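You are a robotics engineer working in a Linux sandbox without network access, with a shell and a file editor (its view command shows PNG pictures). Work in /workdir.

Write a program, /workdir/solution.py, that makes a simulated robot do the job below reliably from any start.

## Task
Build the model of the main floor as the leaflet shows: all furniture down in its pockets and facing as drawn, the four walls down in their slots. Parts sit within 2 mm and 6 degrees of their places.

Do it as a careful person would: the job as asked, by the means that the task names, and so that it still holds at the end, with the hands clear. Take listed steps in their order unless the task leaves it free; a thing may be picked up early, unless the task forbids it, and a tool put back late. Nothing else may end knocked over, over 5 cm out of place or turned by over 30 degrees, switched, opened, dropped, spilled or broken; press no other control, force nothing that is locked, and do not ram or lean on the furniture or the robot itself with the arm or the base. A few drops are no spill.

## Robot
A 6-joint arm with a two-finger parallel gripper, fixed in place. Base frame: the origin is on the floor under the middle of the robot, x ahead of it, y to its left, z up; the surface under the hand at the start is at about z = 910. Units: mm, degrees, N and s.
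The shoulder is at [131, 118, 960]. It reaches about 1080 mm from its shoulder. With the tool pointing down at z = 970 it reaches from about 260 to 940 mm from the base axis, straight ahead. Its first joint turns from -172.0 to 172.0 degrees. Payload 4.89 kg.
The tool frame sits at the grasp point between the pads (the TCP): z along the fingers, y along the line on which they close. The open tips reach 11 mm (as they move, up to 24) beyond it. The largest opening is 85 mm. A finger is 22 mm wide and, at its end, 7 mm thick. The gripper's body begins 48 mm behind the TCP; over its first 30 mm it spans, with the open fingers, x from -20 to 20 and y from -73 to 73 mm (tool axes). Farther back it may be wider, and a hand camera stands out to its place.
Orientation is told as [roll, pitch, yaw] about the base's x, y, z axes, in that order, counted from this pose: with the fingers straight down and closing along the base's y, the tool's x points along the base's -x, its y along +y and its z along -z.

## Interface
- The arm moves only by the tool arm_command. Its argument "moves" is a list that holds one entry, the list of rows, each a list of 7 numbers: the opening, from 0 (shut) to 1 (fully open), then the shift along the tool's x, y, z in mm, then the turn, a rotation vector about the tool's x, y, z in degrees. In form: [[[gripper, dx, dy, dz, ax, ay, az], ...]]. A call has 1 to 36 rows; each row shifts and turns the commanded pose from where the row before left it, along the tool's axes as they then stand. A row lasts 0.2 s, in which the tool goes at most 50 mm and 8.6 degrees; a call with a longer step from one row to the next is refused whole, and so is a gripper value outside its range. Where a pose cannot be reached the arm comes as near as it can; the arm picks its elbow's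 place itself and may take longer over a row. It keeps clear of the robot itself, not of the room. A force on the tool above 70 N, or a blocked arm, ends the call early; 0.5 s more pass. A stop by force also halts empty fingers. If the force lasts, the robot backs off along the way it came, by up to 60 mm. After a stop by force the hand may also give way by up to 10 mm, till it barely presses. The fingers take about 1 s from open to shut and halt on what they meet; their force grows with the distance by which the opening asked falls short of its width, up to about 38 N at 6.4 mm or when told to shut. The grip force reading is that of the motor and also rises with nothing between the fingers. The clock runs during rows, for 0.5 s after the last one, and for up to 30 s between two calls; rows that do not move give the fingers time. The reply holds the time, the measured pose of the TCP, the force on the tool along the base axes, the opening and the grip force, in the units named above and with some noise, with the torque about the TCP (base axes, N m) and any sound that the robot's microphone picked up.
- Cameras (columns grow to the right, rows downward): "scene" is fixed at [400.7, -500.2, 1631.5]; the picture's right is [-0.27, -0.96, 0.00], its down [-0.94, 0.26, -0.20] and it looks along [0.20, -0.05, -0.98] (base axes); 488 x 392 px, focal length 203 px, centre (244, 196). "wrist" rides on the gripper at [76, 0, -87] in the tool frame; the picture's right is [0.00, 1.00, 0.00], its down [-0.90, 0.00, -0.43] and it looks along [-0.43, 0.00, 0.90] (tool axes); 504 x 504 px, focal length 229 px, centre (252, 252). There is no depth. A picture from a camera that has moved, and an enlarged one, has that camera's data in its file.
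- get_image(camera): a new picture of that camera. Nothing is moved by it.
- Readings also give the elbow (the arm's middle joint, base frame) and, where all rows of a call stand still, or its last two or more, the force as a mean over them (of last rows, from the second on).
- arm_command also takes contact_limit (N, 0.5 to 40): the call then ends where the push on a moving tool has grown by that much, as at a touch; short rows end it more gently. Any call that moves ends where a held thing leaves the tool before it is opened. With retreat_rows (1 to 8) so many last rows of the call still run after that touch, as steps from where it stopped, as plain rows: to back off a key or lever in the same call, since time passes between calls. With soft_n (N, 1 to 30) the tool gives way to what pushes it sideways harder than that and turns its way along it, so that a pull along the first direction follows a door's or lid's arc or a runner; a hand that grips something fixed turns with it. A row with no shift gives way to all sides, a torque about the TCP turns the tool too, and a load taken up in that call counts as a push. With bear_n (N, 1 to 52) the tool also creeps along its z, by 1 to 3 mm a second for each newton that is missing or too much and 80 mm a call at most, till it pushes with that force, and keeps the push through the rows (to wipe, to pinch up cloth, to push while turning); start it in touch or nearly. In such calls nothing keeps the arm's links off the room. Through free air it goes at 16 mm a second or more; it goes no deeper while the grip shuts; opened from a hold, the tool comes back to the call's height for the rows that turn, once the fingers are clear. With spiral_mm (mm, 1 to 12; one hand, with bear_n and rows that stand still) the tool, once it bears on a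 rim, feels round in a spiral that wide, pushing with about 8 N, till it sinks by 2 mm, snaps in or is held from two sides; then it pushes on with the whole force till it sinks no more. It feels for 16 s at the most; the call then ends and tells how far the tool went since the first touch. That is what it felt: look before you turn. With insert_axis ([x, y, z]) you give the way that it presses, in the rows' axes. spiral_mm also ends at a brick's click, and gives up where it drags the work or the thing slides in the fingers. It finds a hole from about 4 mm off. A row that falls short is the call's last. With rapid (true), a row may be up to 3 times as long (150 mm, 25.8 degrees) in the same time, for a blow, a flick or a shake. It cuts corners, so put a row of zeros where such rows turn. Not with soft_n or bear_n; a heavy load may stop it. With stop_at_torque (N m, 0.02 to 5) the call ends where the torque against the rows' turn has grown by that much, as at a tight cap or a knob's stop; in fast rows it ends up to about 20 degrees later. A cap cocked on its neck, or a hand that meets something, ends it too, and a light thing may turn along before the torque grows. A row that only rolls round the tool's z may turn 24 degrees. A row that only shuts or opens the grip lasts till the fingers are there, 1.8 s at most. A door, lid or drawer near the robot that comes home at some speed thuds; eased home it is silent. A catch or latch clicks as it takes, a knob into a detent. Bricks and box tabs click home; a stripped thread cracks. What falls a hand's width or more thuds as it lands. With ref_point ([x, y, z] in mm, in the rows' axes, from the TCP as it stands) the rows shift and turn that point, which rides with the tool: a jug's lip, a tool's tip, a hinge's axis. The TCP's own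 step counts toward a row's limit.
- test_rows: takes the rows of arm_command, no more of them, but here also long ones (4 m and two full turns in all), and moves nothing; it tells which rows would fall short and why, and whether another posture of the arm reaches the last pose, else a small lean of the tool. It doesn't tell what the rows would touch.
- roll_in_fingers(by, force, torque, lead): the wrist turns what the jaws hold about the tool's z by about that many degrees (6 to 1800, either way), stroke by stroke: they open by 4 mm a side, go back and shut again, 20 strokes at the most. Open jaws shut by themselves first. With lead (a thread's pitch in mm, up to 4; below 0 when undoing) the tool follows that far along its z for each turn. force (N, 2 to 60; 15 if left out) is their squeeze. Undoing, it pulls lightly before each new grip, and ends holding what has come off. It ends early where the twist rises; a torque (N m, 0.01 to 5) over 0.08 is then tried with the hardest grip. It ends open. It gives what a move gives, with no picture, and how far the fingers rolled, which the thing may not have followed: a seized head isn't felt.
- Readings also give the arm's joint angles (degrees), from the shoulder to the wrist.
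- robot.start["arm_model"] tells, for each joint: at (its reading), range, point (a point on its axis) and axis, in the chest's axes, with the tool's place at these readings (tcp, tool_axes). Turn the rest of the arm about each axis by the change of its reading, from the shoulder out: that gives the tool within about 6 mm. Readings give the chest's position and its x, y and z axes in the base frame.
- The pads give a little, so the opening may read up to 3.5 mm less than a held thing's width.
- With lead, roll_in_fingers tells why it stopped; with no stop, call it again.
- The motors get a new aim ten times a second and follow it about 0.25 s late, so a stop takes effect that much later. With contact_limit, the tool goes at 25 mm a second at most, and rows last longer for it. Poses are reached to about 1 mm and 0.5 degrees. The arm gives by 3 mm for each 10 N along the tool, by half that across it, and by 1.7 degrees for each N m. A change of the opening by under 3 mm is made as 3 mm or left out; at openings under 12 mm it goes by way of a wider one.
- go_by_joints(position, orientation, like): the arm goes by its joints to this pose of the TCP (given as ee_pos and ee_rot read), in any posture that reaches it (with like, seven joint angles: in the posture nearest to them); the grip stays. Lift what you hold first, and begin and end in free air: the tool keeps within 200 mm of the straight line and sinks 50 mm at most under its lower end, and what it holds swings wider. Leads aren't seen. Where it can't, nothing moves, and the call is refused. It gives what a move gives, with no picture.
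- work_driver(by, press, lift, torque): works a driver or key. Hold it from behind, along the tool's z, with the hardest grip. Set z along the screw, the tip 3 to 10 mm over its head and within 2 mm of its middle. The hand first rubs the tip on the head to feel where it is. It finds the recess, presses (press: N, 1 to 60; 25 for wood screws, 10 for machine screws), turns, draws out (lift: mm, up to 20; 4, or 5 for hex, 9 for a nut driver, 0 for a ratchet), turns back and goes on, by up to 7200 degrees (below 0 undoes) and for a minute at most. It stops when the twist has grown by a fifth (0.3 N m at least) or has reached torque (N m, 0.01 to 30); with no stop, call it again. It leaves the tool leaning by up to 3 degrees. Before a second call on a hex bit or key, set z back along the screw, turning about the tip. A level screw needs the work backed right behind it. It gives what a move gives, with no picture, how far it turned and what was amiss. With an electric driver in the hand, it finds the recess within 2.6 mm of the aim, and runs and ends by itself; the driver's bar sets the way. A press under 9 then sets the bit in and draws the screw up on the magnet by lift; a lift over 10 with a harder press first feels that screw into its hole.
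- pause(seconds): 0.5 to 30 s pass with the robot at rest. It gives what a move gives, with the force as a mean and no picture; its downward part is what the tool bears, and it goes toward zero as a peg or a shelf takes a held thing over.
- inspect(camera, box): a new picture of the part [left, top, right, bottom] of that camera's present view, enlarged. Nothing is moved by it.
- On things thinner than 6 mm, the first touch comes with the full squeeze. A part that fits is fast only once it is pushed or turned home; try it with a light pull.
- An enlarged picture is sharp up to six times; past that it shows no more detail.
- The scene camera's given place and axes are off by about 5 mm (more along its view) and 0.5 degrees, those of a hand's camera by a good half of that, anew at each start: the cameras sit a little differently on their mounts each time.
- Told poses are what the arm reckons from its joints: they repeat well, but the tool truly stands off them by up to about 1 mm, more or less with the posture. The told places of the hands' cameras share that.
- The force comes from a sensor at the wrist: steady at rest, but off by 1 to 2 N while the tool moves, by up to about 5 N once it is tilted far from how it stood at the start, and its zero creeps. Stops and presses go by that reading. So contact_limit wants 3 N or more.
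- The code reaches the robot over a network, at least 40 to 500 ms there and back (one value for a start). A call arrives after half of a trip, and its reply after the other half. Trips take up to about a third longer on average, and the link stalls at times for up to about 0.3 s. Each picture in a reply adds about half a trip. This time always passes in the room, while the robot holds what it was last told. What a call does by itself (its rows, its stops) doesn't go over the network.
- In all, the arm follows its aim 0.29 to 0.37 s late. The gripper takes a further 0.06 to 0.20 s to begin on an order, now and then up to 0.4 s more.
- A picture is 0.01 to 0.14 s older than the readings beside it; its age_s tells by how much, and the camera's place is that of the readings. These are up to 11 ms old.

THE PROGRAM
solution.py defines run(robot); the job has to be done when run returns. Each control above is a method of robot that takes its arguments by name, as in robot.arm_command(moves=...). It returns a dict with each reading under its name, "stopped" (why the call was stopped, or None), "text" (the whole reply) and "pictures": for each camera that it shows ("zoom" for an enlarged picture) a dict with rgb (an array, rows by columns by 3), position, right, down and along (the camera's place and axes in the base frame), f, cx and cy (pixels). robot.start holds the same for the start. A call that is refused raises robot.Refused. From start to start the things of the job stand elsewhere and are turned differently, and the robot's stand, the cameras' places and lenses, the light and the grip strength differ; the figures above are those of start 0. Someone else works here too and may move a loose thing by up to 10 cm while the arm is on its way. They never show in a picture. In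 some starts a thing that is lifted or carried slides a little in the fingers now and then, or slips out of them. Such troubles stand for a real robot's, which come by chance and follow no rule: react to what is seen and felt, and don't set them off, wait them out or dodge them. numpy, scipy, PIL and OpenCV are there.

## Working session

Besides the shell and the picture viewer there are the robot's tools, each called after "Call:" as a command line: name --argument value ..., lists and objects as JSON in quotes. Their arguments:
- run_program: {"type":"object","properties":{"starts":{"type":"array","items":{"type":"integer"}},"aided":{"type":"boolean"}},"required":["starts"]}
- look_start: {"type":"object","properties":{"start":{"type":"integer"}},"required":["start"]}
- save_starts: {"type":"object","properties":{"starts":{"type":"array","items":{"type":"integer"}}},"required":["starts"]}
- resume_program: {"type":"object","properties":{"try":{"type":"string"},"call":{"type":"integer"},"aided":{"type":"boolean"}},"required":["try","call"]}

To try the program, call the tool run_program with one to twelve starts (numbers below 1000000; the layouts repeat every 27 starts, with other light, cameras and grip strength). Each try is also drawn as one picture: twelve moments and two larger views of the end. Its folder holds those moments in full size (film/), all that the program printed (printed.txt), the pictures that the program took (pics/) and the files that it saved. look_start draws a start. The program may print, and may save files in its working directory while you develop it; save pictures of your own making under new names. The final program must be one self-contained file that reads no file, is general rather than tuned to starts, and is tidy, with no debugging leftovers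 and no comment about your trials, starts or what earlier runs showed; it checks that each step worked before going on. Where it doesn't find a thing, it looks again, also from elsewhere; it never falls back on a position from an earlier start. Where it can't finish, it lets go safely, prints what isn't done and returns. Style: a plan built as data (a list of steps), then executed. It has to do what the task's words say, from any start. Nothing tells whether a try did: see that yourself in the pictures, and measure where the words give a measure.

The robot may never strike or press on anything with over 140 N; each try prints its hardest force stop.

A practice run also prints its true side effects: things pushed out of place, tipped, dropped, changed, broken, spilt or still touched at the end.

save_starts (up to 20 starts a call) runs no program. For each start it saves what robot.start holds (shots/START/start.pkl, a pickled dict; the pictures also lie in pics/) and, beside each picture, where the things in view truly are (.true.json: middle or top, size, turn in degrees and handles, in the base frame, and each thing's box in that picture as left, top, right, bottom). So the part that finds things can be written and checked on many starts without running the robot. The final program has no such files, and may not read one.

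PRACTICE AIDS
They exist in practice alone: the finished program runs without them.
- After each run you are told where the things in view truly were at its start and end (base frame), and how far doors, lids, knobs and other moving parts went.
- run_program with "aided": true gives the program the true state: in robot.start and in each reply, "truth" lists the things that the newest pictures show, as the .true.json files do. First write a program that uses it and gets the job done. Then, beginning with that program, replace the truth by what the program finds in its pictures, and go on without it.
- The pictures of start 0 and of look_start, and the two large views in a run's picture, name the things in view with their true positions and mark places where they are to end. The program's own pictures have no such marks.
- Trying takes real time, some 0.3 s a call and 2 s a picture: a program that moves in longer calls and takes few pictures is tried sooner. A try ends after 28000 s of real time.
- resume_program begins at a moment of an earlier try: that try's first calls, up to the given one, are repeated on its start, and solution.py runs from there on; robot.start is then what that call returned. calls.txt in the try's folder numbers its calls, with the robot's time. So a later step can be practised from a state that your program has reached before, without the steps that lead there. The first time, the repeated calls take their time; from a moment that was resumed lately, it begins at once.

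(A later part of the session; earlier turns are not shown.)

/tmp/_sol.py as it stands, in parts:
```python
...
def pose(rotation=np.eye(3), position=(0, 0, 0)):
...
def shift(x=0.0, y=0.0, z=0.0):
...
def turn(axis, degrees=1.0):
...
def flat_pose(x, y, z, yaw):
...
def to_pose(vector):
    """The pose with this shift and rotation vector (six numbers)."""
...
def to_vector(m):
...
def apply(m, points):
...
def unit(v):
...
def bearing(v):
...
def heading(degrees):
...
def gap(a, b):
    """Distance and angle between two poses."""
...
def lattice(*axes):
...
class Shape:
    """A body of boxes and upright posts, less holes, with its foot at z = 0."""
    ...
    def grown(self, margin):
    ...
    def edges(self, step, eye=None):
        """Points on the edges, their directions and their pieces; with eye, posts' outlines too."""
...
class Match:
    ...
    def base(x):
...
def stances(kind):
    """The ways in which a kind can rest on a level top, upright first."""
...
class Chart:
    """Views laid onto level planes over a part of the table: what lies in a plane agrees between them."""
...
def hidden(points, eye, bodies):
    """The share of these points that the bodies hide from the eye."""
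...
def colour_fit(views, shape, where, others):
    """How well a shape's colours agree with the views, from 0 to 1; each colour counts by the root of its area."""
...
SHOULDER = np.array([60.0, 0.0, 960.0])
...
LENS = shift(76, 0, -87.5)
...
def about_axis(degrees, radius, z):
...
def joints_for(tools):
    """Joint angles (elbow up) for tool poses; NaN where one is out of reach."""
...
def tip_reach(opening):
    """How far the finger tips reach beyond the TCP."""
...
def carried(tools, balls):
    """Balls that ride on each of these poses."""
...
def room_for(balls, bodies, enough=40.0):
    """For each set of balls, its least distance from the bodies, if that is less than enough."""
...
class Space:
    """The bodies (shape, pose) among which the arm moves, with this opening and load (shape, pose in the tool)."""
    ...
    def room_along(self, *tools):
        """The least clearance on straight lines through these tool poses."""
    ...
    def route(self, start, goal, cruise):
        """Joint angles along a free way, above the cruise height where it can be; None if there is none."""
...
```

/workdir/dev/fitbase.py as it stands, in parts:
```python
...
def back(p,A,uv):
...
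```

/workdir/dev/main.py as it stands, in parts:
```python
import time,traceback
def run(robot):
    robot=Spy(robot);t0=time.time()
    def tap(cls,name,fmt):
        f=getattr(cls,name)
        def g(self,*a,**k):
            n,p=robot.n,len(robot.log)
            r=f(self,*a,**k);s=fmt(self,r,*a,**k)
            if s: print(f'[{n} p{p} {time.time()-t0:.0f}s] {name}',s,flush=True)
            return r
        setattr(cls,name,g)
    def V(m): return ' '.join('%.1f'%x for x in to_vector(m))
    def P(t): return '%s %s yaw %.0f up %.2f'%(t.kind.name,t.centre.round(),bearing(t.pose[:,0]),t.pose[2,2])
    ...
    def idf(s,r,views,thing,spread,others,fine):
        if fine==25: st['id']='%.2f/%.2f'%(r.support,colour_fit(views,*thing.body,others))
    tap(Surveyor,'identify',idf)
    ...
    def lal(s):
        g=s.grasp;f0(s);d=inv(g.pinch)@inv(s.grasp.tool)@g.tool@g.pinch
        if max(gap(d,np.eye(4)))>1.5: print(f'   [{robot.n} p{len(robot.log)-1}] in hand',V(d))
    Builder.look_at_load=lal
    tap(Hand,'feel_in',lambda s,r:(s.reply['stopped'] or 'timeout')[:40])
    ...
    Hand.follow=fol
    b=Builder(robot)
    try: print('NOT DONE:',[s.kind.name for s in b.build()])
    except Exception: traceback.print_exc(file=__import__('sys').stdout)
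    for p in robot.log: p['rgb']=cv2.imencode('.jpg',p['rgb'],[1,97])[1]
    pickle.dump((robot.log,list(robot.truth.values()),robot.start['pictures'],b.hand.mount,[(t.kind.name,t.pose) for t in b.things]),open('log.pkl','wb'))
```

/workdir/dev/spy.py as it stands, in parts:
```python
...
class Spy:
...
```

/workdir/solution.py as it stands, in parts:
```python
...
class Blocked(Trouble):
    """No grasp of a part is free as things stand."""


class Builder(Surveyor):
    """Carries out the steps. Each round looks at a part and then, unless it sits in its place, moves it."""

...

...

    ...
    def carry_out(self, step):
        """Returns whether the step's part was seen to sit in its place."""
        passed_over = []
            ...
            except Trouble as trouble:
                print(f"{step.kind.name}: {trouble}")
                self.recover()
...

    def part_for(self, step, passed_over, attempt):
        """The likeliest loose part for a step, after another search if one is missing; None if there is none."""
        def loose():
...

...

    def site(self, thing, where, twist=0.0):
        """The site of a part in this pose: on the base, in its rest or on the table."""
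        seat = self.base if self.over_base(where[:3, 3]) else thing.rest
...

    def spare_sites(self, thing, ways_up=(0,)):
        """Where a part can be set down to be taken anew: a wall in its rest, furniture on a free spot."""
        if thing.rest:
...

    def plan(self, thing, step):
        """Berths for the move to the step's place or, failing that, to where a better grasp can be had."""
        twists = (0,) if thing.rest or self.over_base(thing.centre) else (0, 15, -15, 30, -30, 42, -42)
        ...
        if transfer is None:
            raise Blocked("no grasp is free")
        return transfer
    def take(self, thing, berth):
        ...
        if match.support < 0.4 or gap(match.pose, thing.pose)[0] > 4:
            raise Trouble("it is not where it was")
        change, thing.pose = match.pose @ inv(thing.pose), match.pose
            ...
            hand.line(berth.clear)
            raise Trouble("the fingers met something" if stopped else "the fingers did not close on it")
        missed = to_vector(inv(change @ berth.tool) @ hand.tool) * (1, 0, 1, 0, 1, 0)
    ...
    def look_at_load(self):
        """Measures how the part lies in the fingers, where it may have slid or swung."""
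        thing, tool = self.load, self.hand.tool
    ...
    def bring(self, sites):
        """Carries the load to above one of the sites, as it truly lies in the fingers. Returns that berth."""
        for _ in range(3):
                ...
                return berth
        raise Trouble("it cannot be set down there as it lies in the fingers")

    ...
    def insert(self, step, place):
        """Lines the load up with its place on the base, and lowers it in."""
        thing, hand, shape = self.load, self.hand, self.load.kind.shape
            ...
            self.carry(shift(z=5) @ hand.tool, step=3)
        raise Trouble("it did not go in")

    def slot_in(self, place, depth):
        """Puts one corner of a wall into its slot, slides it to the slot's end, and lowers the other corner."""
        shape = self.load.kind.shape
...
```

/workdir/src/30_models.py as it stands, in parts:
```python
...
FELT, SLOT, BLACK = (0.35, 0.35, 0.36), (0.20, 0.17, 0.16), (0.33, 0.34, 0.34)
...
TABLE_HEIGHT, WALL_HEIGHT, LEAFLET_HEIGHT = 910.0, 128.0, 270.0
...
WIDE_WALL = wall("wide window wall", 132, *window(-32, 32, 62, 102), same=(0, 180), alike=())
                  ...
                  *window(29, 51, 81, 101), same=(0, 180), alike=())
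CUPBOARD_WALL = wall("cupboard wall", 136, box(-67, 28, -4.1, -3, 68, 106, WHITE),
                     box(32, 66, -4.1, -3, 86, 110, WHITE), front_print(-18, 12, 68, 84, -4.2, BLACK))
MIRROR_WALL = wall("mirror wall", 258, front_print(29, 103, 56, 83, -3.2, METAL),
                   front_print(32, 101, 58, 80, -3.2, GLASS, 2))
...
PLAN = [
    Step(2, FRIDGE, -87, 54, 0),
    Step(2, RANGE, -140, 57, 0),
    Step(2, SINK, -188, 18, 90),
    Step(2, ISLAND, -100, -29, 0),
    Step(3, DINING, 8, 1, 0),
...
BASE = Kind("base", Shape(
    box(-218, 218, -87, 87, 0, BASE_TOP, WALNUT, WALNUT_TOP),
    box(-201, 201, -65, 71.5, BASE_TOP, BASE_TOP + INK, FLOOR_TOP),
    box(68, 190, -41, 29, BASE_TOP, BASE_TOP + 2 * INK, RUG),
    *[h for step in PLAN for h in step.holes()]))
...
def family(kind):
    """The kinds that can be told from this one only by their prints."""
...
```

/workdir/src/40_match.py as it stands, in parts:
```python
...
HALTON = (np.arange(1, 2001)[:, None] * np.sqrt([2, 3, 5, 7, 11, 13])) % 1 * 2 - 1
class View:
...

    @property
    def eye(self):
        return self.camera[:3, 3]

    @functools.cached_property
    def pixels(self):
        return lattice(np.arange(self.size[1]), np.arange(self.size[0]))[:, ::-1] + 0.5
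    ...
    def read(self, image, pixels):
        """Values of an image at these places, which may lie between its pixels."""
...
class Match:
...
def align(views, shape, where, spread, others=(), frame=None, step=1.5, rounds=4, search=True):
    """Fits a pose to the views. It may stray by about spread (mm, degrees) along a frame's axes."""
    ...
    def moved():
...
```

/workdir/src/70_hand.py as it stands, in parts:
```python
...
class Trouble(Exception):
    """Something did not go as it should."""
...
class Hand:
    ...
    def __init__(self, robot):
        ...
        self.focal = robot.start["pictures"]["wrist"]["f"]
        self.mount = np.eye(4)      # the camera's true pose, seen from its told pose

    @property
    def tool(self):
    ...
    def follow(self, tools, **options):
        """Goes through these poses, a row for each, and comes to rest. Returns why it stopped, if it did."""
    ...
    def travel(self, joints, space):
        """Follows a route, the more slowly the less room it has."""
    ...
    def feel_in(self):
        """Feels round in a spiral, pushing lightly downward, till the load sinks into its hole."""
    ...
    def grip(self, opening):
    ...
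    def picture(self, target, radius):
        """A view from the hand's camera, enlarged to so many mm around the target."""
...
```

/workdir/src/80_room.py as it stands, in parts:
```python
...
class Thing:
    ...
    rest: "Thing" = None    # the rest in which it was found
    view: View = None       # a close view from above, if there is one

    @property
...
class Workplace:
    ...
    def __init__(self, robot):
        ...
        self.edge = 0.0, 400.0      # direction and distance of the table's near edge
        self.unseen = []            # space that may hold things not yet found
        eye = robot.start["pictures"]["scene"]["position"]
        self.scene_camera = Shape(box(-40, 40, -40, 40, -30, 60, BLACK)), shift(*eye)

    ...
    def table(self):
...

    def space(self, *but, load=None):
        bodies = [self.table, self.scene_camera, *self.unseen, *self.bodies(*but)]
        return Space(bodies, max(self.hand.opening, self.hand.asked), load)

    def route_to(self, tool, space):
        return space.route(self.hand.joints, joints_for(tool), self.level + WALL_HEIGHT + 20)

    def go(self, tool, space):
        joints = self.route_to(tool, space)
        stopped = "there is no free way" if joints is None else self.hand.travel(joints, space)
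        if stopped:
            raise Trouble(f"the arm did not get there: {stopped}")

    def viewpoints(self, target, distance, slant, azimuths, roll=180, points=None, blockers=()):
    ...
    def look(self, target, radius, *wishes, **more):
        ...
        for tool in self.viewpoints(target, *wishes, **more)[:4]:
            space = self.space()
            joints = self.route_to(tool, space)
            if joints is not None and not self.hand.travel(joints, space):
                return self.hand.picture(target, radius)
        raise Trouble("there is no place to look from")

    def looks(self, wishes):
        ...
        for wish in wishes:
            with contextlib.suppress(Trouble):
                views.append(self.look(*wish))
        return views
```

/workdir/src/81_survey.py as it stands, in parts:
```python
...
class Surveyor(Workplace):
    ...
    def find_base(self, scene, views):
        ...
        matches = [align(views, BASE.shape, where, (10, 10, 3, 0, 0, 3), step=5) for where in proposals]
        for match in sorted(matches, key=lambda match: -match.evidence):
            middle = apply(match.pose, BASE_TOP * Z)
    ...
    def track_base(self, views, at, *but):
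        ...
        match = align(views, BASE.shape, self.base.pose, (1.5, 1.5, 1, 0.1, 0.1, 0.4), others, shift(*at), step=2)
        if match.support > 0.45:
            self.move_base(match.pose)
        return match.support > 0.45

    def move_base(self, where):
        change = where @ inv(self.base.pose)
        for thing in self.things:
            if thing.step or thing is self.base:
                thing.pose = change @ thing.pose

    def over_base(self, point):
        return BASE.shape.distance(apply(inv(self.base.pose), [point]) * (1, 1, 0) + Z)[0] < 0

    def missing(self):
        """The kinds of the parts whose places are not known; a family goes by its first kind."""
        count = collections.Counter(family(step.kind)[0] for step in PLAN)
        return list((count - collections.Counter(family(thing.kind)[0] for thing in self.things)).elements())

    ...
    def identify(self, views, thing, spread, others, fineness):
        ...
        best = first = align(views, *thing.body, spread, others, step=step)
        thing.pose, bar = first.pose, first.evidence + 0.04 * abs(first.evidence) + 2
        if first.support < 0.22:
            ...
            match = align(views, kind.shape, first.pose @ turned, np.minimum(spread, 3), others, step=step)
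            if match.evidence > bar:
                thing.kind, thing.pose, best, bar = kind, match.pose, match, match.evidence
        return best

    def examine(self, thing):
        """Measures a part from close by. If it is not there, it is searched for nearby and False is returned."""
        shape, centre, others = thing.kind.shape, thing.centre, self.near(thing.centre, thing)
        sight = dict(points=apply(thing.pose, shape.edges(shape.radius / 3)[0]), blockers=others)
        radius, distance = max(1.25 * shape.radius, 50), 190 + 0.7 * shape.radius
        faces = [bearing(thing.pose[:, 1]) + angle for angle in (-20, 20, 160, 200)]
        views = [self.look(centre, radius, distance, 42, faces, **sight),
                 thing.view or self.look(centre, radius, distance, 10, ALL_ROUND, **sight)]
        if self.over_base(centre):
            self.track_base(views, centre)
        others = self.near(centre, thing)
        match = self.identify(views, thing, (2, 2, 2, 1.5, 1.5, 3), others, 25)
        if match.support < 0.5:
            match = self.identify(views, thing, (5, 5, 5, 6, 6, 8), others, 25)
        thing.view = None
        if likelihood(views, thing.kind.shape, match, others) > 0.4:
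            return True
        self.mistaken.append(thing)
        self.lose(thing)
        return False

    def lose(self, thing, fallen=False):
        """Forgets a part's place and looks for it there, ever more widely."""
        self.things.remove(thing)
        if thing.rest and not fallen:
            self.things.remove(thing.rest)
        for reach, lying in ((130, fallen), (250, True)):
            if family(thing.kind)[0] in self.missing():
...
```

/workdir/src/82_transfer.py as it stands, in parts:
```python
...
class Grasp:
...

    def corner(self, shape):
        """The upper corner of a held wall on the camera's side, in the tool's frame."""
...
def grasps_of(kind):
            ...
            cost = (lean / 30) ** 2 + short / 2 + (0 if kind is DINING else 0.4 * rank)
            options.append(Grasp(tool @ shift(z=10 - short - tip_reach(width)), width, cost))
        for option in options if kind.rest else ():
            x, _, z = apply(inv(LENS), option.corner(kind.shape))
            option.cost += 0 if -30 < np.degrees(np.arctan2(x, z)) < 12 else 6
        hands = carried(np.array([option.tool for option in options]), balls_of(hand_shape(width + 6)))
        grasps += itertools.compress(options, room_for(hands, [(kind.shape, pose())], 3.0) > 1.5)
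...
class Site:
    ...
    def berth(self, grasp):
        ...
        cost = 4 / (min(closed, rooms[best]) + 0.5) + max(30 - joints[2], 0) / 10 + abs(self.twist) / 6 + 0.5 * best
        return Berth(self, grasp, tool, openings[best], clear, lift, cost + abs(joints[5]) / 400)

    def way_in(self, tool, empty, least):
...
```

```bash
cd /workdir && python3 - <<'E'
p='src/30_models.py';s=open(p).read()
s=s.replace("-4.1, -3, 68","-3.8, -3, 68").replace("-4.1, -3, 86","-3.8, -3, 86").replace("68, 84, -4.2, BLACK","68, 84, -3.9, BLACK")
open(p,'w').write(s)

p='src/40_match.py';s=open(p).read()
s=s.replace('''    @property
    def evidence(self):
        """Edges that show count for the pose, and edges that should show but do not count against it."""
        return self.count * (self.support - 0.35)
''','''    def evidence(self, chance=0.35):
        """Edges that show count for the pose, and edges that should show but do not count against it."""
        return self.count * (self.support - chance)
''')
open(p,'w').write(s)

p='src/70_hand.py';s=open(p).read()
s=s.replace('''        self.mount = np.eye(4)      # the camera's true pose, seen from its told pose
''','''        self.mount = np.eye(4)      # the camera's true pose, seen from its told pose
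''')
open(p,'w').write(s)

p='src/80_room.py';s=open(p).read()
s=s.replace('''    view: View = None       # a close view from above, if there is one
''','''    view: View = None       # a close view from above that is yet to be used
    measured: bool = False  # whether it was examined since it last may have moved
''')
s=s.replace('''        self.unseen = []            # space that may hold things not yet found
''','''        self.unseen = []            # space that may hold things not yet found
        self.load = self.grasp = None       # the part in the fingers, and how it is held
''')
s=s.replace('''    def space(self, *but, load=None):
        bodies = [self.table, self.scene_camera, *self.unseen, *self.bodies(*but)]
        return Space(bodies, max(self.hand.opening, self.hand.asked), load)

    def route_to(self, tool, space):
        return space.route(self.hand.joints, joints_for(tool), self.level + WALL_HEIGHT + 20)

    def go(self, tool, space):
        joints = self.route_to(tool, space)
        stopped = "there is no free way" if joints is None else self.hand.travel(joints, space)
        if stopped:
            raise Trouble(f"the arm did not get there: {stopped}")
''','''    def space(self):
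        bodies = [self.table, self.scene_camera, *self.unseen, *self.bodies(self.load)]
        load = self.load and (self.load.kind.shape, inv(self.grasp.tool))
        return Space(bodies, max(self.hand.opening, self.hand.asked), load)

    def go(self, tool):
        space = self.space()
        joints = space.route(self.hand.joints, joints_for(tool), self.level + WALL_HEIGHT + 20)
        stopped = "there is no free way" if joints is None else self.hand.travel(joints, space)
        self.check_load()
        if stopped:
            raise Trouble(f"the arm did not get there: {stopped}")

    def carry(self, *tools, **options):
        self.hand.line(*tools, **options)
        self.check_load()

    def check_load(self):
        if self.load:
            self.load.pose = self.hand.tool @ inv(self.grasp.tool)
            if self.hand.opening < self.grasp.width / 2:
                raise Trouble("it slipped out of the fingers")
''')
s=s.replace('''            space = self.space()
            joints = self.route_to(tool, space)
            if joints is not None and not self.hand.travel(joints, space):
                return self.hand.picture(target, radius)
''','''            with contextlib.suppress(Trouble):
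                self.go(tool)
                return self.hand.picture(target, radius)
''')
open(p,'w').write(s)

p='src/81_survey.py';s=open(p).read()
s=s.replace("-match.evidence)","-match.evidence())").replace("first.evidence + 0.04 * abs(first.evidence) + 2","first.evidence() + 0.04 * abs(first.evidence()) + 2").replace("match.evidence > bar","match.evidence() > bar").replace("match, match.evidence\n","match, match.evidence()\n")
s=s.replace('''        if match.support > 0.45:
            self.move_base(match.pose)
        return match.support > 0.45
''','''        if match.support > 0.45:
            self.move_base(match.pose)
        return match.support > 0.45 or match.count < 60

    def survey_base(self):
        """Views of the base with what is built in, by which it is found anew if it has moved."""
        before, centre = self.base.pose, self.base.centre
        views = self.looks((centre, 250, 400, 12, [self.ahead + azimuth]) for azimuth in (0, 120, 240))
        if self.track_base(views, centre):
            return views
        for where in Chart(views, shift(*before[:3, 3]), (150, 150), 4).proposals(BASE)[:4]:
            self.move_base(align(views, BASE.shape, where, (6, 6, 1, 0, 0, 2), step=4).pose)
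            if self.track_base(views, self.base.centre):
                return views
        self.move_base(before)
        raise Trouble("the base was not found again")
''')
a=s.index("    def examine");
s=s[:a]+'''    def examine(self, thing):
        """Measures a part from close by. If it is not there, it is searched for nearby."""
        shape, centre = thing.kind.shape, thing.centre
        sight = dict(points=apply(thing.pose, shape.edges(shape.radius / 3)[0]), blockers=self.near(centre, thing))
        radius, distance = max(1.25 * shape.radius, 50), 190 + 0.7 * shape.radius
        faces = [bearing(thing.pose[:, 1]) + angle for angle in (-20, 20, 160, 200)]
        views = [self.look(centre, radius, distance, 42, faces, **sight),
                 thing.view or self.look(centre, radius, distance, 10, ALL_ROUND, **sight)]
        if self.over_base(centre):
            self.track_base(views, centre, thing)
        others, thing.view = self.near(centre, thing), None
        for spread in ((2, 2, 2, 1.5, 1.5, 3), (5, 5, 5, 6, 6, 8)):
            thing.measured = self.identify(views, thing, spread, others, 25).support > 0.52
            if thing.measured:
                return
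        self.mistaken.append(thing)
        self.lose(thing)

    def lose(self, thing, fallen=False):
        """Forgets a part's place and looks for it there, ever more widely."""
        self.things.remove(thing)
        if thing.rest and norm(thing.rest.centre - thing.centre) < 70 and not fallen:
            self.things.remove(thing.rest)
        for reach, lying in ((130, fallen), (250, True)):
            if family(thing.kind)[0] in self.missing():
                self.search_around(thing.centre, reach, lying)
'''
open(p,'w').write(s)

p='src/82_transfer.py';s=open(p).read()
a=s.index("        for option in options if kind.rest");b=s.index("        hands = carried(")
s=s[:a]+s[b:]
s=s.replace('''            options.append(Grasp(tool @ shift(z=10 - short - tip_reach(width)), width, cost))
''','''            tool = tool @ shift(z=10 - short - tip_reach(width))
            options.append(Grasp(tool, width, cost + (blindness(kind.shape, tool) if kind.rest else 0)))
''')
a=s.index("    def corner(self");b=s.index("@functools.cache\ndef grasps_of")
s=s[:a].rstrip()+'''


def near_end(shape, tool):
    """The lower and upper corner at the camera's end of a wall, for this pose of the tool in the wall's frame."""
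    ends = (shape.corners * (1, 0, 1))[[0, 1, 4, 5]].reshape(2, 2, 3)
    return max(ends, key=lambda end: end[1] @ tool[:3, 0])


def blindness(shape, tool):
    """The cost of not seeing a held wall's end, which tells how it lies in the fingers."""
    x, _, z = apply(inv(tool @ LENS), near_end(shape, tool)).T
    lower, upper = np.degrees(np.arctan2(x, z))
    return 6 if not -35 < upper < 14 else 0 if upper + 1 < lower < 17 else 2.5


'''+s[b:]
s=s.replace('''        return Berth(self, grasp, tool, openings[best], clear, lift, cost + abs(joints[5]) / 400)
''','''        covered = hidden(apply(self.where, self.shape.corners), (tool @ LENS)[:3, 3], self.bodies)
        return Berth(self, grasp, tool, openings[best], clear, lift, cost + 1.5 * covered + abs(joints[5]) / 400)
''')
open(p,'w').write(s)
E
cat > src/90_build.py <<'E'


# ------------------------------------------------------------- the building

class Blocked(Trouble):
    """No grasp of a part is free as things stand."""


class Mover(Surveyor):
    """Takes a part, watches how it lies in the fingers, and sets it down."""

    def site(self, thing, where, twist=0.0):
        """The site of a part in this pose: on the base, in its rest or on the table."""
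        seat = self.base if self.over_base(where[:3, 3]) else thing.rest
        lowest = apply(where, thing.kind.shape.corners)[:, 2].min()
        depth = max(apply(seat.pose, seat.kind.shape.corners)[:, 2].max() - lowest, 0) if seat else 0
        return Site(thing.kind.shape, where, [self.table] + ([seat.body] if seat else []), depth,
                    [self.scene_camera, *self.bodies(thing, seat)], twist)

    def spare_sites(self, thing, stances_wanted):
        """Where a part can be set down to be taken anew: a wall in its rest, furniture on a free spot."""
        if thing.rest:
            poses = [thing.rest.pose @ turn(Z, angle) @ thing.kind.stance for angle in (0, 180)]
            return [self.site(thing, where) for where in poses]
        towards, distance = self.edge
        spots = np.array([about_axis(towards + aside, out, self.level)
                          for aside, out in lattice(range(-52, 53, 2), range(440, 761, 20))])
        free = np.minimum((spots - SHOULDER) @ heading(towards) - distance - 40,
                          room_for(np.c_[spots + 10 * Z, np.zeros(len(spots))][:, None], self.bodies(thing), 130.0))
        spot = spots[np.argmax(free - 0.04 * norm(spots - thing.centre, axis=1))]
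        return [self.site(thing, flat_pose(*spot, yaw) @ stance)
                for stance in stances_wanted for yaw in range(0, 360, 40)]

    def take(self, thing, berth):
        hand, shape = self.hand, thing.kind.shape
        hand.asked, thing.measured = berth.opening, False
        self.go(berth.clear)
        view = hand.picture(thing.centre, 1.2 * shape.radius + 6)
        match = align([view], shape, thing.pose, (1.2, 1.2, 0.7, 0.3, 0.3, 1), self.near(thing.centre, thing),
                      step=shape.radius / 25)
        if match.count > 30 and (match.support < 0.4 or gap(match.pose, thing.pose)[0] > 4):
            raise Trouble("it is not where it was")
        change = match.pose @ inv(thing.pose) if match.count > 30 else pose()
        stopped = hand.line(change @ berth.tool, step=5, contact_limit=6)
        if stopped or abs(hand.grip(0) - berth.grasp.width) > 5:
            hand.grip(berth.opening)
            hand.line(berth.clear)
            raise Trouble("the fingers met something" if stopped else "the fingers did not close on it")
        missed = to_vector(inv(change @ berth.tool) @ hand.tool) * (1, 0, 1, 0, 1, 0)
        self.load, self.grasp = thing, Grasp(berth.grasp.tool @ to_pose(missed), berth.grasp.width)
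        self.carry(*(change @ tool for tool in berth.lift), step=8)

    def look_at_load(self):
        """Measures how the part lies in the fingers, where it may have slid or swung."""
        thing, hand = self.load, self.hand
        shape, pinch = thing.kind.shape, hand.tool @ self.grasp.pinch
        others = self.near(thing.centre, thing)

        def best_fit(views, guess, reach, spread, tries, step, chance):
            slides = [pinch @ to_pose(slide) @ inv(pinch) for slide in HALTON[:tries] * reach]
            first, *more = (align(views, shape, slide @ guess, spread, others, pinch, step, rounds=3)
                            for slide in (pose(), *slides))
            return max([first, *(m for m in more if m.evidence(chance) > first.evidence(chance) + 8)],
                       key=lambda match: match.evidence(chance))

        if thing.rest:
            corner, middle = near_end(shape, self.grasp.tool)[1], self.grasp.tool[:3, 3] * X + shape.hi[0] * Z
            beside_pads = middle + 24 * unit(corner - middle)
            views = [hand.picture(apply(thing.pose, (corner + beside_pads) / 2), 58)]
            guess = best_fit(views, thing.pose, (11, 0, 9, 0, 9, 0), (2.5, 0.4, 2, 0.15, 2, 0.3), 30, 1.0, 0.5).pose
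            views += [hand.picture(apply(guess, point), 10) for point in (corner, beside_pads)]
            best = best_fit(views, guess, (1, 0, 3, 0, 1.5, 0), (0.7, 0.1, 1.5, 0.05, 0.8, 0.1), 6, 0.5, 0.5)
        else:
            views, step = [hand.picture(thing.centre, 1.1 * shape.radius + 6)], shape.radius / 35
            best = align(views, shape, thing.pose, (1, 0.2, 1, 0.2, 1, 0.3), others, pinch, step)
            if best.support < 0.65:
                best = best_fit(views, best.pose, (9, 0, 9, 0, 9, 0), (3, 0.2, 3, 0.2, 3, 0.5), 24, step, 0.35)
        if best.support > 0.45 and best.count > 50:
            thing.pose, self.grasp = best.pose, Grasp(inv(best.pose) @ hand.tool, self.grasp.width)

    def bring(self, sites):
        """Carries the load to above one of the sites, as it truly lies in the fingers. Returns that berth."""
        for _ in range(3):
            planned = self.grasp
            berth = cheapest(site.berth(planned) for site in sites)
            if berth is None:
                break
            self.go(berth.lift[-1])
            self.look_at_load()
            if max(gap(planned.tool, self.grasp.tool)) < 4:
                return berth
        raise Trouble("it cannot be set down there as it lies in the fingers")

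    def put(self, sites):
        """Sets the load down on one of the sites, and draws the hand back."""
        berth, hand, thing = self.bring(sites), self.hand, self.load
        if self.over_base(berth.site.where[:3, 3]):
            self.insert(inv(self.base.pose) @ berth.site.where, berth.site.depth)
        else:
            self.set_down(berth.site)
        self.load = None
        hand.grip(berth.opening)
        hand.line(hand.tool @ inv(berth.tool) @ berth.clear, step=8)
        thing.view = hand.picture(thing.centre, max(1.25 * thing.kind.shape.radius, 50))

    def insert(self, place, depth):
        """Lines the load up with its place on the base, and lowers it in."""
        thing, hand, shape = self.load, self.hand, self.load.kind.shape

        def above(height):
            return shift(z=height) @ self.base.pose @ place @ self.grasp.tool

        def look_at_base():
            at = apply(self.base.pose, place[:3, 3])
            view = hand.picture(at, 90 + 0.4 * shape.radius)
            view.hand.append((Shape(*shape.grown(1)), thing.pose))
            if not self.track_base([view], at, thing):
                self.carry(shift(z=20) @ hand.tool)
                self.survey_base()
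                raise Trouble("the base was not where it had been")

        look_at_base()
        for _ in range(3):
            self.carry(above(depth + (9 if thing.rest else 3)), step=5, contact_limit=6)
            self.look_at_load()
            look_at_base()
            if thing.rest:
                self.slot_in(self.base.pose @ place, depth)
            else:
                self.carry(above(depth + 2), above(-3), step=1.2, contact_limit=5)
                if (hand.tool - above(0))[2, 3] > 2.5:
                    hand.feel_in()
            if (hand.tool - above(0))[2, 3] < (8 if thing.rest else 2.5):
                return
            self.carry(shift(z=5) @ hand.tool, step=3)
        raise Trouble("it did not go in")

    def slot_in(self, place, depth):
        """Puts one corner of a wall into its slot, slides it to the slot's end, and lowers the other corner."""
        shape = self.load.kind.shape
        half, space = shape.hi[0, 0], Space(self.bodies(self.load, self.base, self.load.rest), self.grasp.width,
                                            (shape, inv(self.grasp.tool)))

        def tipped(end, short, sunk, rise, sway=0.0):
            corner = place @ shift(end * (half - short), sway, depth - sunk)
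            return corner @ turn(Y, end * np.degrees(rise / 2 / half)) @ shift(-end * half) @ self.grasp.tool

        end = max((-1, 1), key=lambda end: space.room_along(tipped(end, 3, -3, 9), tipped(end, -2.5, 6, 9)))
        self.carry(tipped(end, 3, -3, 9), step=3)
        self.hand.follow([tipped(end, 3, sunk, 9, 2.4 * np.sin(i * np.pi / 6))
                          for i, sunk in enumerate(np.linspace(-2, 4, 25))])
        self.carry(tipped(end, 3, 6, 9), tipped(end, -2.5, 6, 9), tipped(end, -2.5, 6, 0), step=1.2, contact_limit=8)
        self.carry(tipped(end, -2.5, 8, 0), tipped(end, 0, depth - 1, 0), tipped(end, 0, depth + 4, 0), step=1.2,
                   contact_limit=6)

    def set_down(self, site):
        """Lowers the load onto a spare site."""
        self.carry(shift(z=site.depth + 9) @ site.where @ self.grasp.tool, step=5, contact_limit=6)
        if self.load.rest:
            self.slot_in(site.where, site.depth)
        else:
            self.carry(shift(z=-6) @ site.where @ self.grasp.tool, step=2, contact_limit=4)

    def empty_hand(self):
        """After trouble: looks for a part that has slipped out, or sets down one that is still held."""
        for _ in range(4):
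            thing = self.load
            if thing and self.hand.grip(0) < self.grasp.width / 2:
                self.load = None
                self.hand.grip(40)
                self.lose(thing, fallen=True)
            if not self.load:
                return
            with contextlib.suppress(Trouble):
                self.carry(shift(z=8) @ self.hand.tool)
                self.look_at_load()
                self.put(self.spare_sites(thing, stances(thing.kind)[:1]) if thing.pose[2, 2] > 0.7
                         else self.spare_sites(thing, stances(thing.kind)))
        if self.load:
            raise Trouble(f"the {self.load.kind.name} cannot be set down")


class Builder(Mover):
    """Carries out the steps. Each round looks at a part and then, unless it sits in its place, moves it."""

    def places(self, step):
        return [self.base.pose @ step.place @ turn(Z, angle) for angle in step.kind.same]

    def sits(self, thing, step):
        """Whether all corners of a part's foot are down in its pocket or slot."""
        shape = step.kind.shape
        foot = np.vstack([lattice(*zip(lo[:2], hi[:2]), [0]) for lo, hi in zip(shape.lo[:step.kind.feet], shape.hi)])
        offsets = (abs(apply(thing.pose, foot) - apply(place, foot)) for place in self.places(step))
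        return thing.kind is step.kind and any((offset < (4.5, 4.5, 0.55 * step.depth)).all() for offset in offsets)

    def open_steps(self):
        return [step for step in PLAN if all(thing.step is not step for thing in self.things)]

    def build(self):
        """Takes the steps in their order. One that is held up is tried again after each later one."""
        self.survey()
        rounds, held_up = collections.Counter(), []
        for _ in range(3):
            while steps := [step for step in self.open_steps() if step not in held_up and rounds[step] < 10]:
                held_up = [] if self.carry_out(steps[0], rounds) else [*held_up, steps[0]]
            if self.review():
                return
            held_up = []

    def carry_out(self, step, rounds):
        """Returns whether the step's part was seen to sit in its place."""
        passed_over = []
        while rounds[step] < 10:
            try:
                thing = self.part_for(step, passed_over, rounds)
                if thing is None:
                    return False
                if not thing.measured:
                    rounds[step] += 1
                    self.examine(thing)
                elif self.sits(thing, step):
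                    thing.step, thing.pose = step, min(self.places(step), key=lambda place: gap(place, thing.pose)[1])
                    return True
                else:
                    source, target = self.plan(thing, step)
                    self.take(thing, source)
                    self.put([target.site])
            except Blocked:
                passed_over.append(thing)
            except Trouble as trouble:
                print(f"{step.kind.name}: {trouble}")
                self.empty_hand()
        return False

    def part_for(self, step, passed_over, rounds):
        """The likeliest loose part for a step, after another search if one is missing; None if there is none."""
        def loose():
            return [thing for thing in self.things
                    if thing.kind in family(step.kind) and not thing.step and thing not in passed_over]

        while not loose() and family(step.kind)[0] in self.missing() and rounds[step] < 10:
            self.sweep(rounds[step], fallen=True)
            rounds[step] += 4
        place = self.places(step)[0][:3, 3]
        return min(loose(), key=lambda thing: (thing.kind is not step.kind, norm(thing.centre - place)), default=None)

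    def plan(self, thing, step):
        """Berths for the move to the step's place or, failing that, to where a better grasp can be had."""
        twists = (0,) if thing.rest or self.over_base(thing.centre) else (0, 15, -15, 30, -30, 42, -42)
        sources = [self.site(thing, thing.pose, twist) for twist in twists]
        goals = [self.site(thing, place) for place in self.places(step)]
        upright, *lying = stances(thing.kind)
        if thing.kind is step.kind and any(goal.berth(grasp) for grasp in grasps_of(thing.kind) for goal in goals):
            options = [(sources, goals, 40)] if thing.rest else [
                (sources[:1], goals, 8), (sources, self.spare_sites(thing, [upright]), 40)]
            if thing.pose[2, 2] < 0.7:
                options.append((sources, self.spare_sites(thing, [s for s in lying if s[2, 2] > -0.3]), 60))
            for option in options:
                if transfer := best_transfer(thing.kind, *option):
                    return transfer
        raise Blocked("no grasp is free")

    def review(self):
        """Looks the model over, and opens the steps of parts that no longer sit. Returns whether all is done."""
        views = self.survey_base()
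        for thing in [thing for thing in self.things if thing.step]:
            shape, others = thing.kind.shape, self.near(thing.centre, thing)
            match = align(views, shape, thing.pose, (1, 1, 1, 1, 1, 1), others, step=shape.radius / 20)
            if match.count > 30 and (match.support < 0.45 or not self.sits(Thing(thing.kind, match.pose), thing.step)):
                thing.step, thing.measured = None, False
        return not self.open_steps()

    def leave(self):
        """Lowers and lets go what is still held, and lifts the hand clear."""
        hand = self.hand
        if self.load:
            hand.line(shift(z=self.level - self.load.centre[2]) @ hand.tool, contact_limit=4)
            hand.grip(self.grasp.width + 10)
        hand.line(shift(z=max(self.level + WALL_HEIGHT + 60 - hand.tool[2, 3], 0)) @ hand.tool, contact_limit=10)


def run(robot):
    builder = Builder(robot)
    try:
        builder.build()
    except Trouble as trouble:
        print(f"Stopped: {trouble}")
    builder.leave()
    for step in builder.open_steps():
        print(f"Not done: the {step.kind.name} of step {step.number} is not in its place.")
E
python3 - <<'E'
p='/workdir/dev/main.py';s=open(p).read()
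s=s.replace("import time,traceback\n","import time,traceback\n_run=run\n")
s=s.replace("""f"{r} {st['id']} \"""","""f"{t.measured*1} {st['id']} \"""")
s=s.replace("st['id']='%.2f/%.2f'%(r.support,colour_fit(views,*thing.body,others))","st['id']='%.2f/%d'%(r.support,r.count)")
s=s.replace("""    b=Builder(robot)
    try: print('NOT DONE:',[s.kind.name for s in b.build()])
""","""    B=[];i0=Builder.__init__
    def init(s,r): i0(s,r);B.append(s)
    Builder.__init__=init
    tap(Builder,'review',lambda s,r:f'{r} {[x.kind.name for x in s.open_steps()]}')
    f2=Builder.plan
    def pl(s,t,x):
        try: return f2(s,t,x)
        except Blocked: print('   BLOCKED',x.kind.name,P(t));raise
    Builder.plan=pl
    try: _run(robot)
""")
s=s.replace("    for p in robot.log:","    b=B[0]\n    for p in robot.log:")
s=s.replace("Builder.look_at_load=lal","Builder.look_at_load=lal").replace(">1.5: print",">2: print")
# the full log goes to a file; only remarkable lines are printed
s=s.replace("def run(robot):\n    robot=Spy(robot);t0=time.time()\n","""def run(robot):
    robot=Spy(robot);t0=time.time()
    import builtins,re
    full=open('full.txt','w')
    def pr(*a,**k):
        line=' '.join(map(str,a));full.write(line+'\\n');full.flush()
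        if not re.search(r'examine 1|plan lean(?!.*STAGE)|search missing \\[\\]|in hand|feel_in stopped',line): builtins.print(line[:170])
    globals()['print']=pr
""")
s=s.replace("traceback.print_exc(file=__import__('sys').stdout)","builtins.print(traceback.format_exc()[-900:])")
open(p,'w').write(s)
E
bash dev/mk.sh; cat > /tmp/a.py <<'E'
exec(open('/workdir/dev/lib.py').read())
for k in (MIRROR_WALL,WIDE_WALL):
    print([(round(g.cost,1),round(g.tool[0,3]),round(np.degrees(np.arcsin(g.tool[0,2]))),round(g.tool[0,0])) for g in grasps_of(k)[:14]])
E
python3 /tmp/a.py
```

```text
[(1.3, -43, 10, -1), (1.6, -45, 20, -1), (1.7, 43, -10, 1), (2.0, 45, -20, 1), (3.7, -40, 0, -1), (3.8, -37, -10, -1), (3.9, -13, -30, -1), (4.1, 40, 0, 1), (4.1, -35, -20, -1), (4.2, 37, 10, 1), (4.3, -9, 40, 1), (4.3, 9, -40, -1), (4.3, 13, 30, 1), (4.5, 35, 20, 1)]
[(0.0, 0, 0, 1), (0.0, 0, 0, -1), (0.1, 3, -10, 1), (0.1, -3, 10, -1), (0.4, -20, 0, -1), (0.4, 5, -20, 1), (0.4, -5, 20, -1), (0.5, -17, -10, 1), (0.5, -23, 10, -1), (0.5, -17, -10, -1), (0.8, 20, 0, 1), (0.8, -15, -20, 1), (0.8, -25, 20, -1), (0.9, 17, 10, 1)]
```

```bash
cd /workdir && ls && wc -l src/*.py solution.py && cat dev/mk.sh && cat dev/main.py && cat dev/spy.py
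```

```text
dev
pics
runs
shots
solution.py
src
start0
view
    94 src/10_geometry.py
   108 src/20_shape.py
   172 src/30_models.py
   239 src/40_match.py
    31 src/45_calib.py
   217 src/50_search.py
   199 src/60_arm.py
    87 src/70_hand.py
   112 src/80_room.py
   203 src/81_survey.py
   135 src/82_transfer.py
   290 src/90_build.py
  1971 solution.py
  3858 total
cd /workdir; cat src/*.py dev/spy.py dev/main.py > solution.py; python3 -m pyflakes solution.py 2>/dev/null | head; python3 -c "import ast;ast.parse(open('solution.py').read())"
import time,traceback
_run=run
def run(robot):
    robot=Spy(robot);t0=time.time()
    import builtins,re
    full=open('full.txt','w')
    def pr(*a,**k):
        line=' '.join(map(str,a));full.write(line+'\n');full.flush()
        if not re.search(r'examine 1|plan lean(?!.*STAGE)|search missing \[\]|in hand|feel_in stopped',line): builtins.print(line[:170])
    globals()['print']=pr
    def tap(cls,name,fmt):
        f=getattr(cls,name)
        def g(self,*a,**k):
            n,p=robot.n,len(robot.log)
            r=f(self,*a,**k);s=fmt(self,r,*a,**k)
            if s: print(f'[{n} p{p} {time.time()-t0:.0f}s] {name}',s,flush=True)
            return r
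        setattr(cls,name,g)
    def V(m): return ' '.join('%.1f'%x for x in to_vector(m))
    def P(t): return '%s %s yaw %.0f up %.2f'%(t.kind.name,t.centre.round(),bearing(t.pose[:,0]),t.pose[2,2])
    st={}
    def idf(s,r,views,thing,spread,others,fine):
        if fine==25: st['id']='%.2f/%d'%(r.support,r.count)
    tap(Surveyor,'identify',idf)
    tap(Surveyor,'survey',lambda s,r:f'edge {np.array(s.edge)} level {s.level:.1f} n={len(s.things)} missing {[k.name for k in s.missing()]}')
    tap(Surveyor,'search',lambda s,r,*a:f'missing {[k.name for k in s.missing()]}')
    def ex(s,r,t):
        o=[V(inv(p)@t.pose) for x in PLAN if x.kind is t.kind for p in s.places(x) if gap(p,t.pose)[0]<15 and gap(p,t.pose)[1]<44]
        return f"{t.measured*1} {st['id']} "+(t.kind.name+' off '+o[0] if o else P(t))
    tap(Surveyor,'examine',ex)
    tap(Builder,'plan',lambda s,r,t,x:'lean %.0f w%d tw%d cost %.1f+%.1f+%.1f %s'%(np.degrees(np.arccos(-r[0].tool[2,2])),r[0].grasp.width,r[0].site.twist,r[0].grasp.cost,r[0].cost,r[1].cost,'' if s.over_base(r[1].site.where[:3,3]) else 'STAGE'))
    f0=Builder.look_at_load
    def lal(s):
        g=s.grasp;f0(s);d=inv(g.pinch)@inv(s.grasp.tool)@g.tool@g.pinch
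        if max(gap(d,np.eye(4)))>2: print(f'   [{robot.n} p{len(robot.log)-1}] in hand',V(d))
    Builder.look_at_load=lal
    tap(Hand,'feel_in',lambda s,r:(s.reply['stopped'] or 'timeout')[:40])
    f1=Hand.follow
    def fol(s,tools,**k):
        r=f1(s,tools,**k)
        if r and 'as much as was asked' not in r: print(f'   [{robot.n}] STOP',r[:150],np.array(s.reply['contact_force']))
        return r
    Hand.follow=fol
    B=[];i0=Builder.__init__
    def init(s,r): i0(s,r);B.append(s)
    Builder.__init__=init
    tap(Builder,'review',lambda s,r:f'{r} {[x.kind.name for x in s.open_steps()]}')
    f2=Builder.plan
    def pl(s,t,x):
        try: return f2(s,t,x)
        except Blocked: print('   BLOCKED',x.kind.name,P(t));raise
    Builder.plan=pl
    try: _run(robot)
    except Exception: builtins.print(traceback.format_exc()[-900:])
    b=B[0]
    for p in robot.log: p['rgb']=cv2.imencode('.jpg',p['rgb'],[1,97])[1]
    pickle.dump((robot.log,list(robot.truth.values()),robot.start['pictures'],b.hand.mount,[(t.kind.name,t.pose) for t in b.things]),open('log.pkl','wb'))
import pickle
class Spy:
    def __init__(s,r): s.r=r;s.start=r.start;s.Refused=r.Refused;s.log=[];s.last=r.start;s.truth={};s.n=0;s.note(r.start)
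    def note(s,rep):
        s.last_truth=rep.get('truth') or []
        for t in rep.get('truth') or []: s.truth[(t['name'],tuple(t['centre']))]={k:v for k,v in t.items() if k!='box'}
    def __getattr__(s,n):
        def call(**kw):
            rep=getattr(s.r,n)(**kw);s.note(rep);s.n+=1
            if 'ee_pos' in rep: s.last=rep
            for p in rep.get('pictures',{}).values():
                s.log.append(dict(p,ee_pos=s.last['ee_pos'],ee_rot=s.last['ee_rot'],opening=s.last['opening'],call=s.n))
            return rep
        return call
np.set_printoptions(suppress=True,linewidth=170,precision=2)
KINDS={s.kind.name:s.kind for s in PLAN}
def truth_things(truth,lv=910):
    T=[]
    for t in truth:
        if 'yaw' not in t: continue
        k=KINDS.get(t['name'][6:]);W=flat_pose(*t['centre'][:2],lv,t['yaw'])
        if t['name']=='model base': T.insert(0,Thing(BASE,W))
        if k:
            if k.rest: T+=[Thing(k.rest,W),Thing(k,W@k.stance)]
            else: T.append(Thing(k,W))
        if 'leaf' in t['name']: T.append(Thing(LEAFLET,W@shift(y=-97)@LEAFLET.stance))
    return T
```

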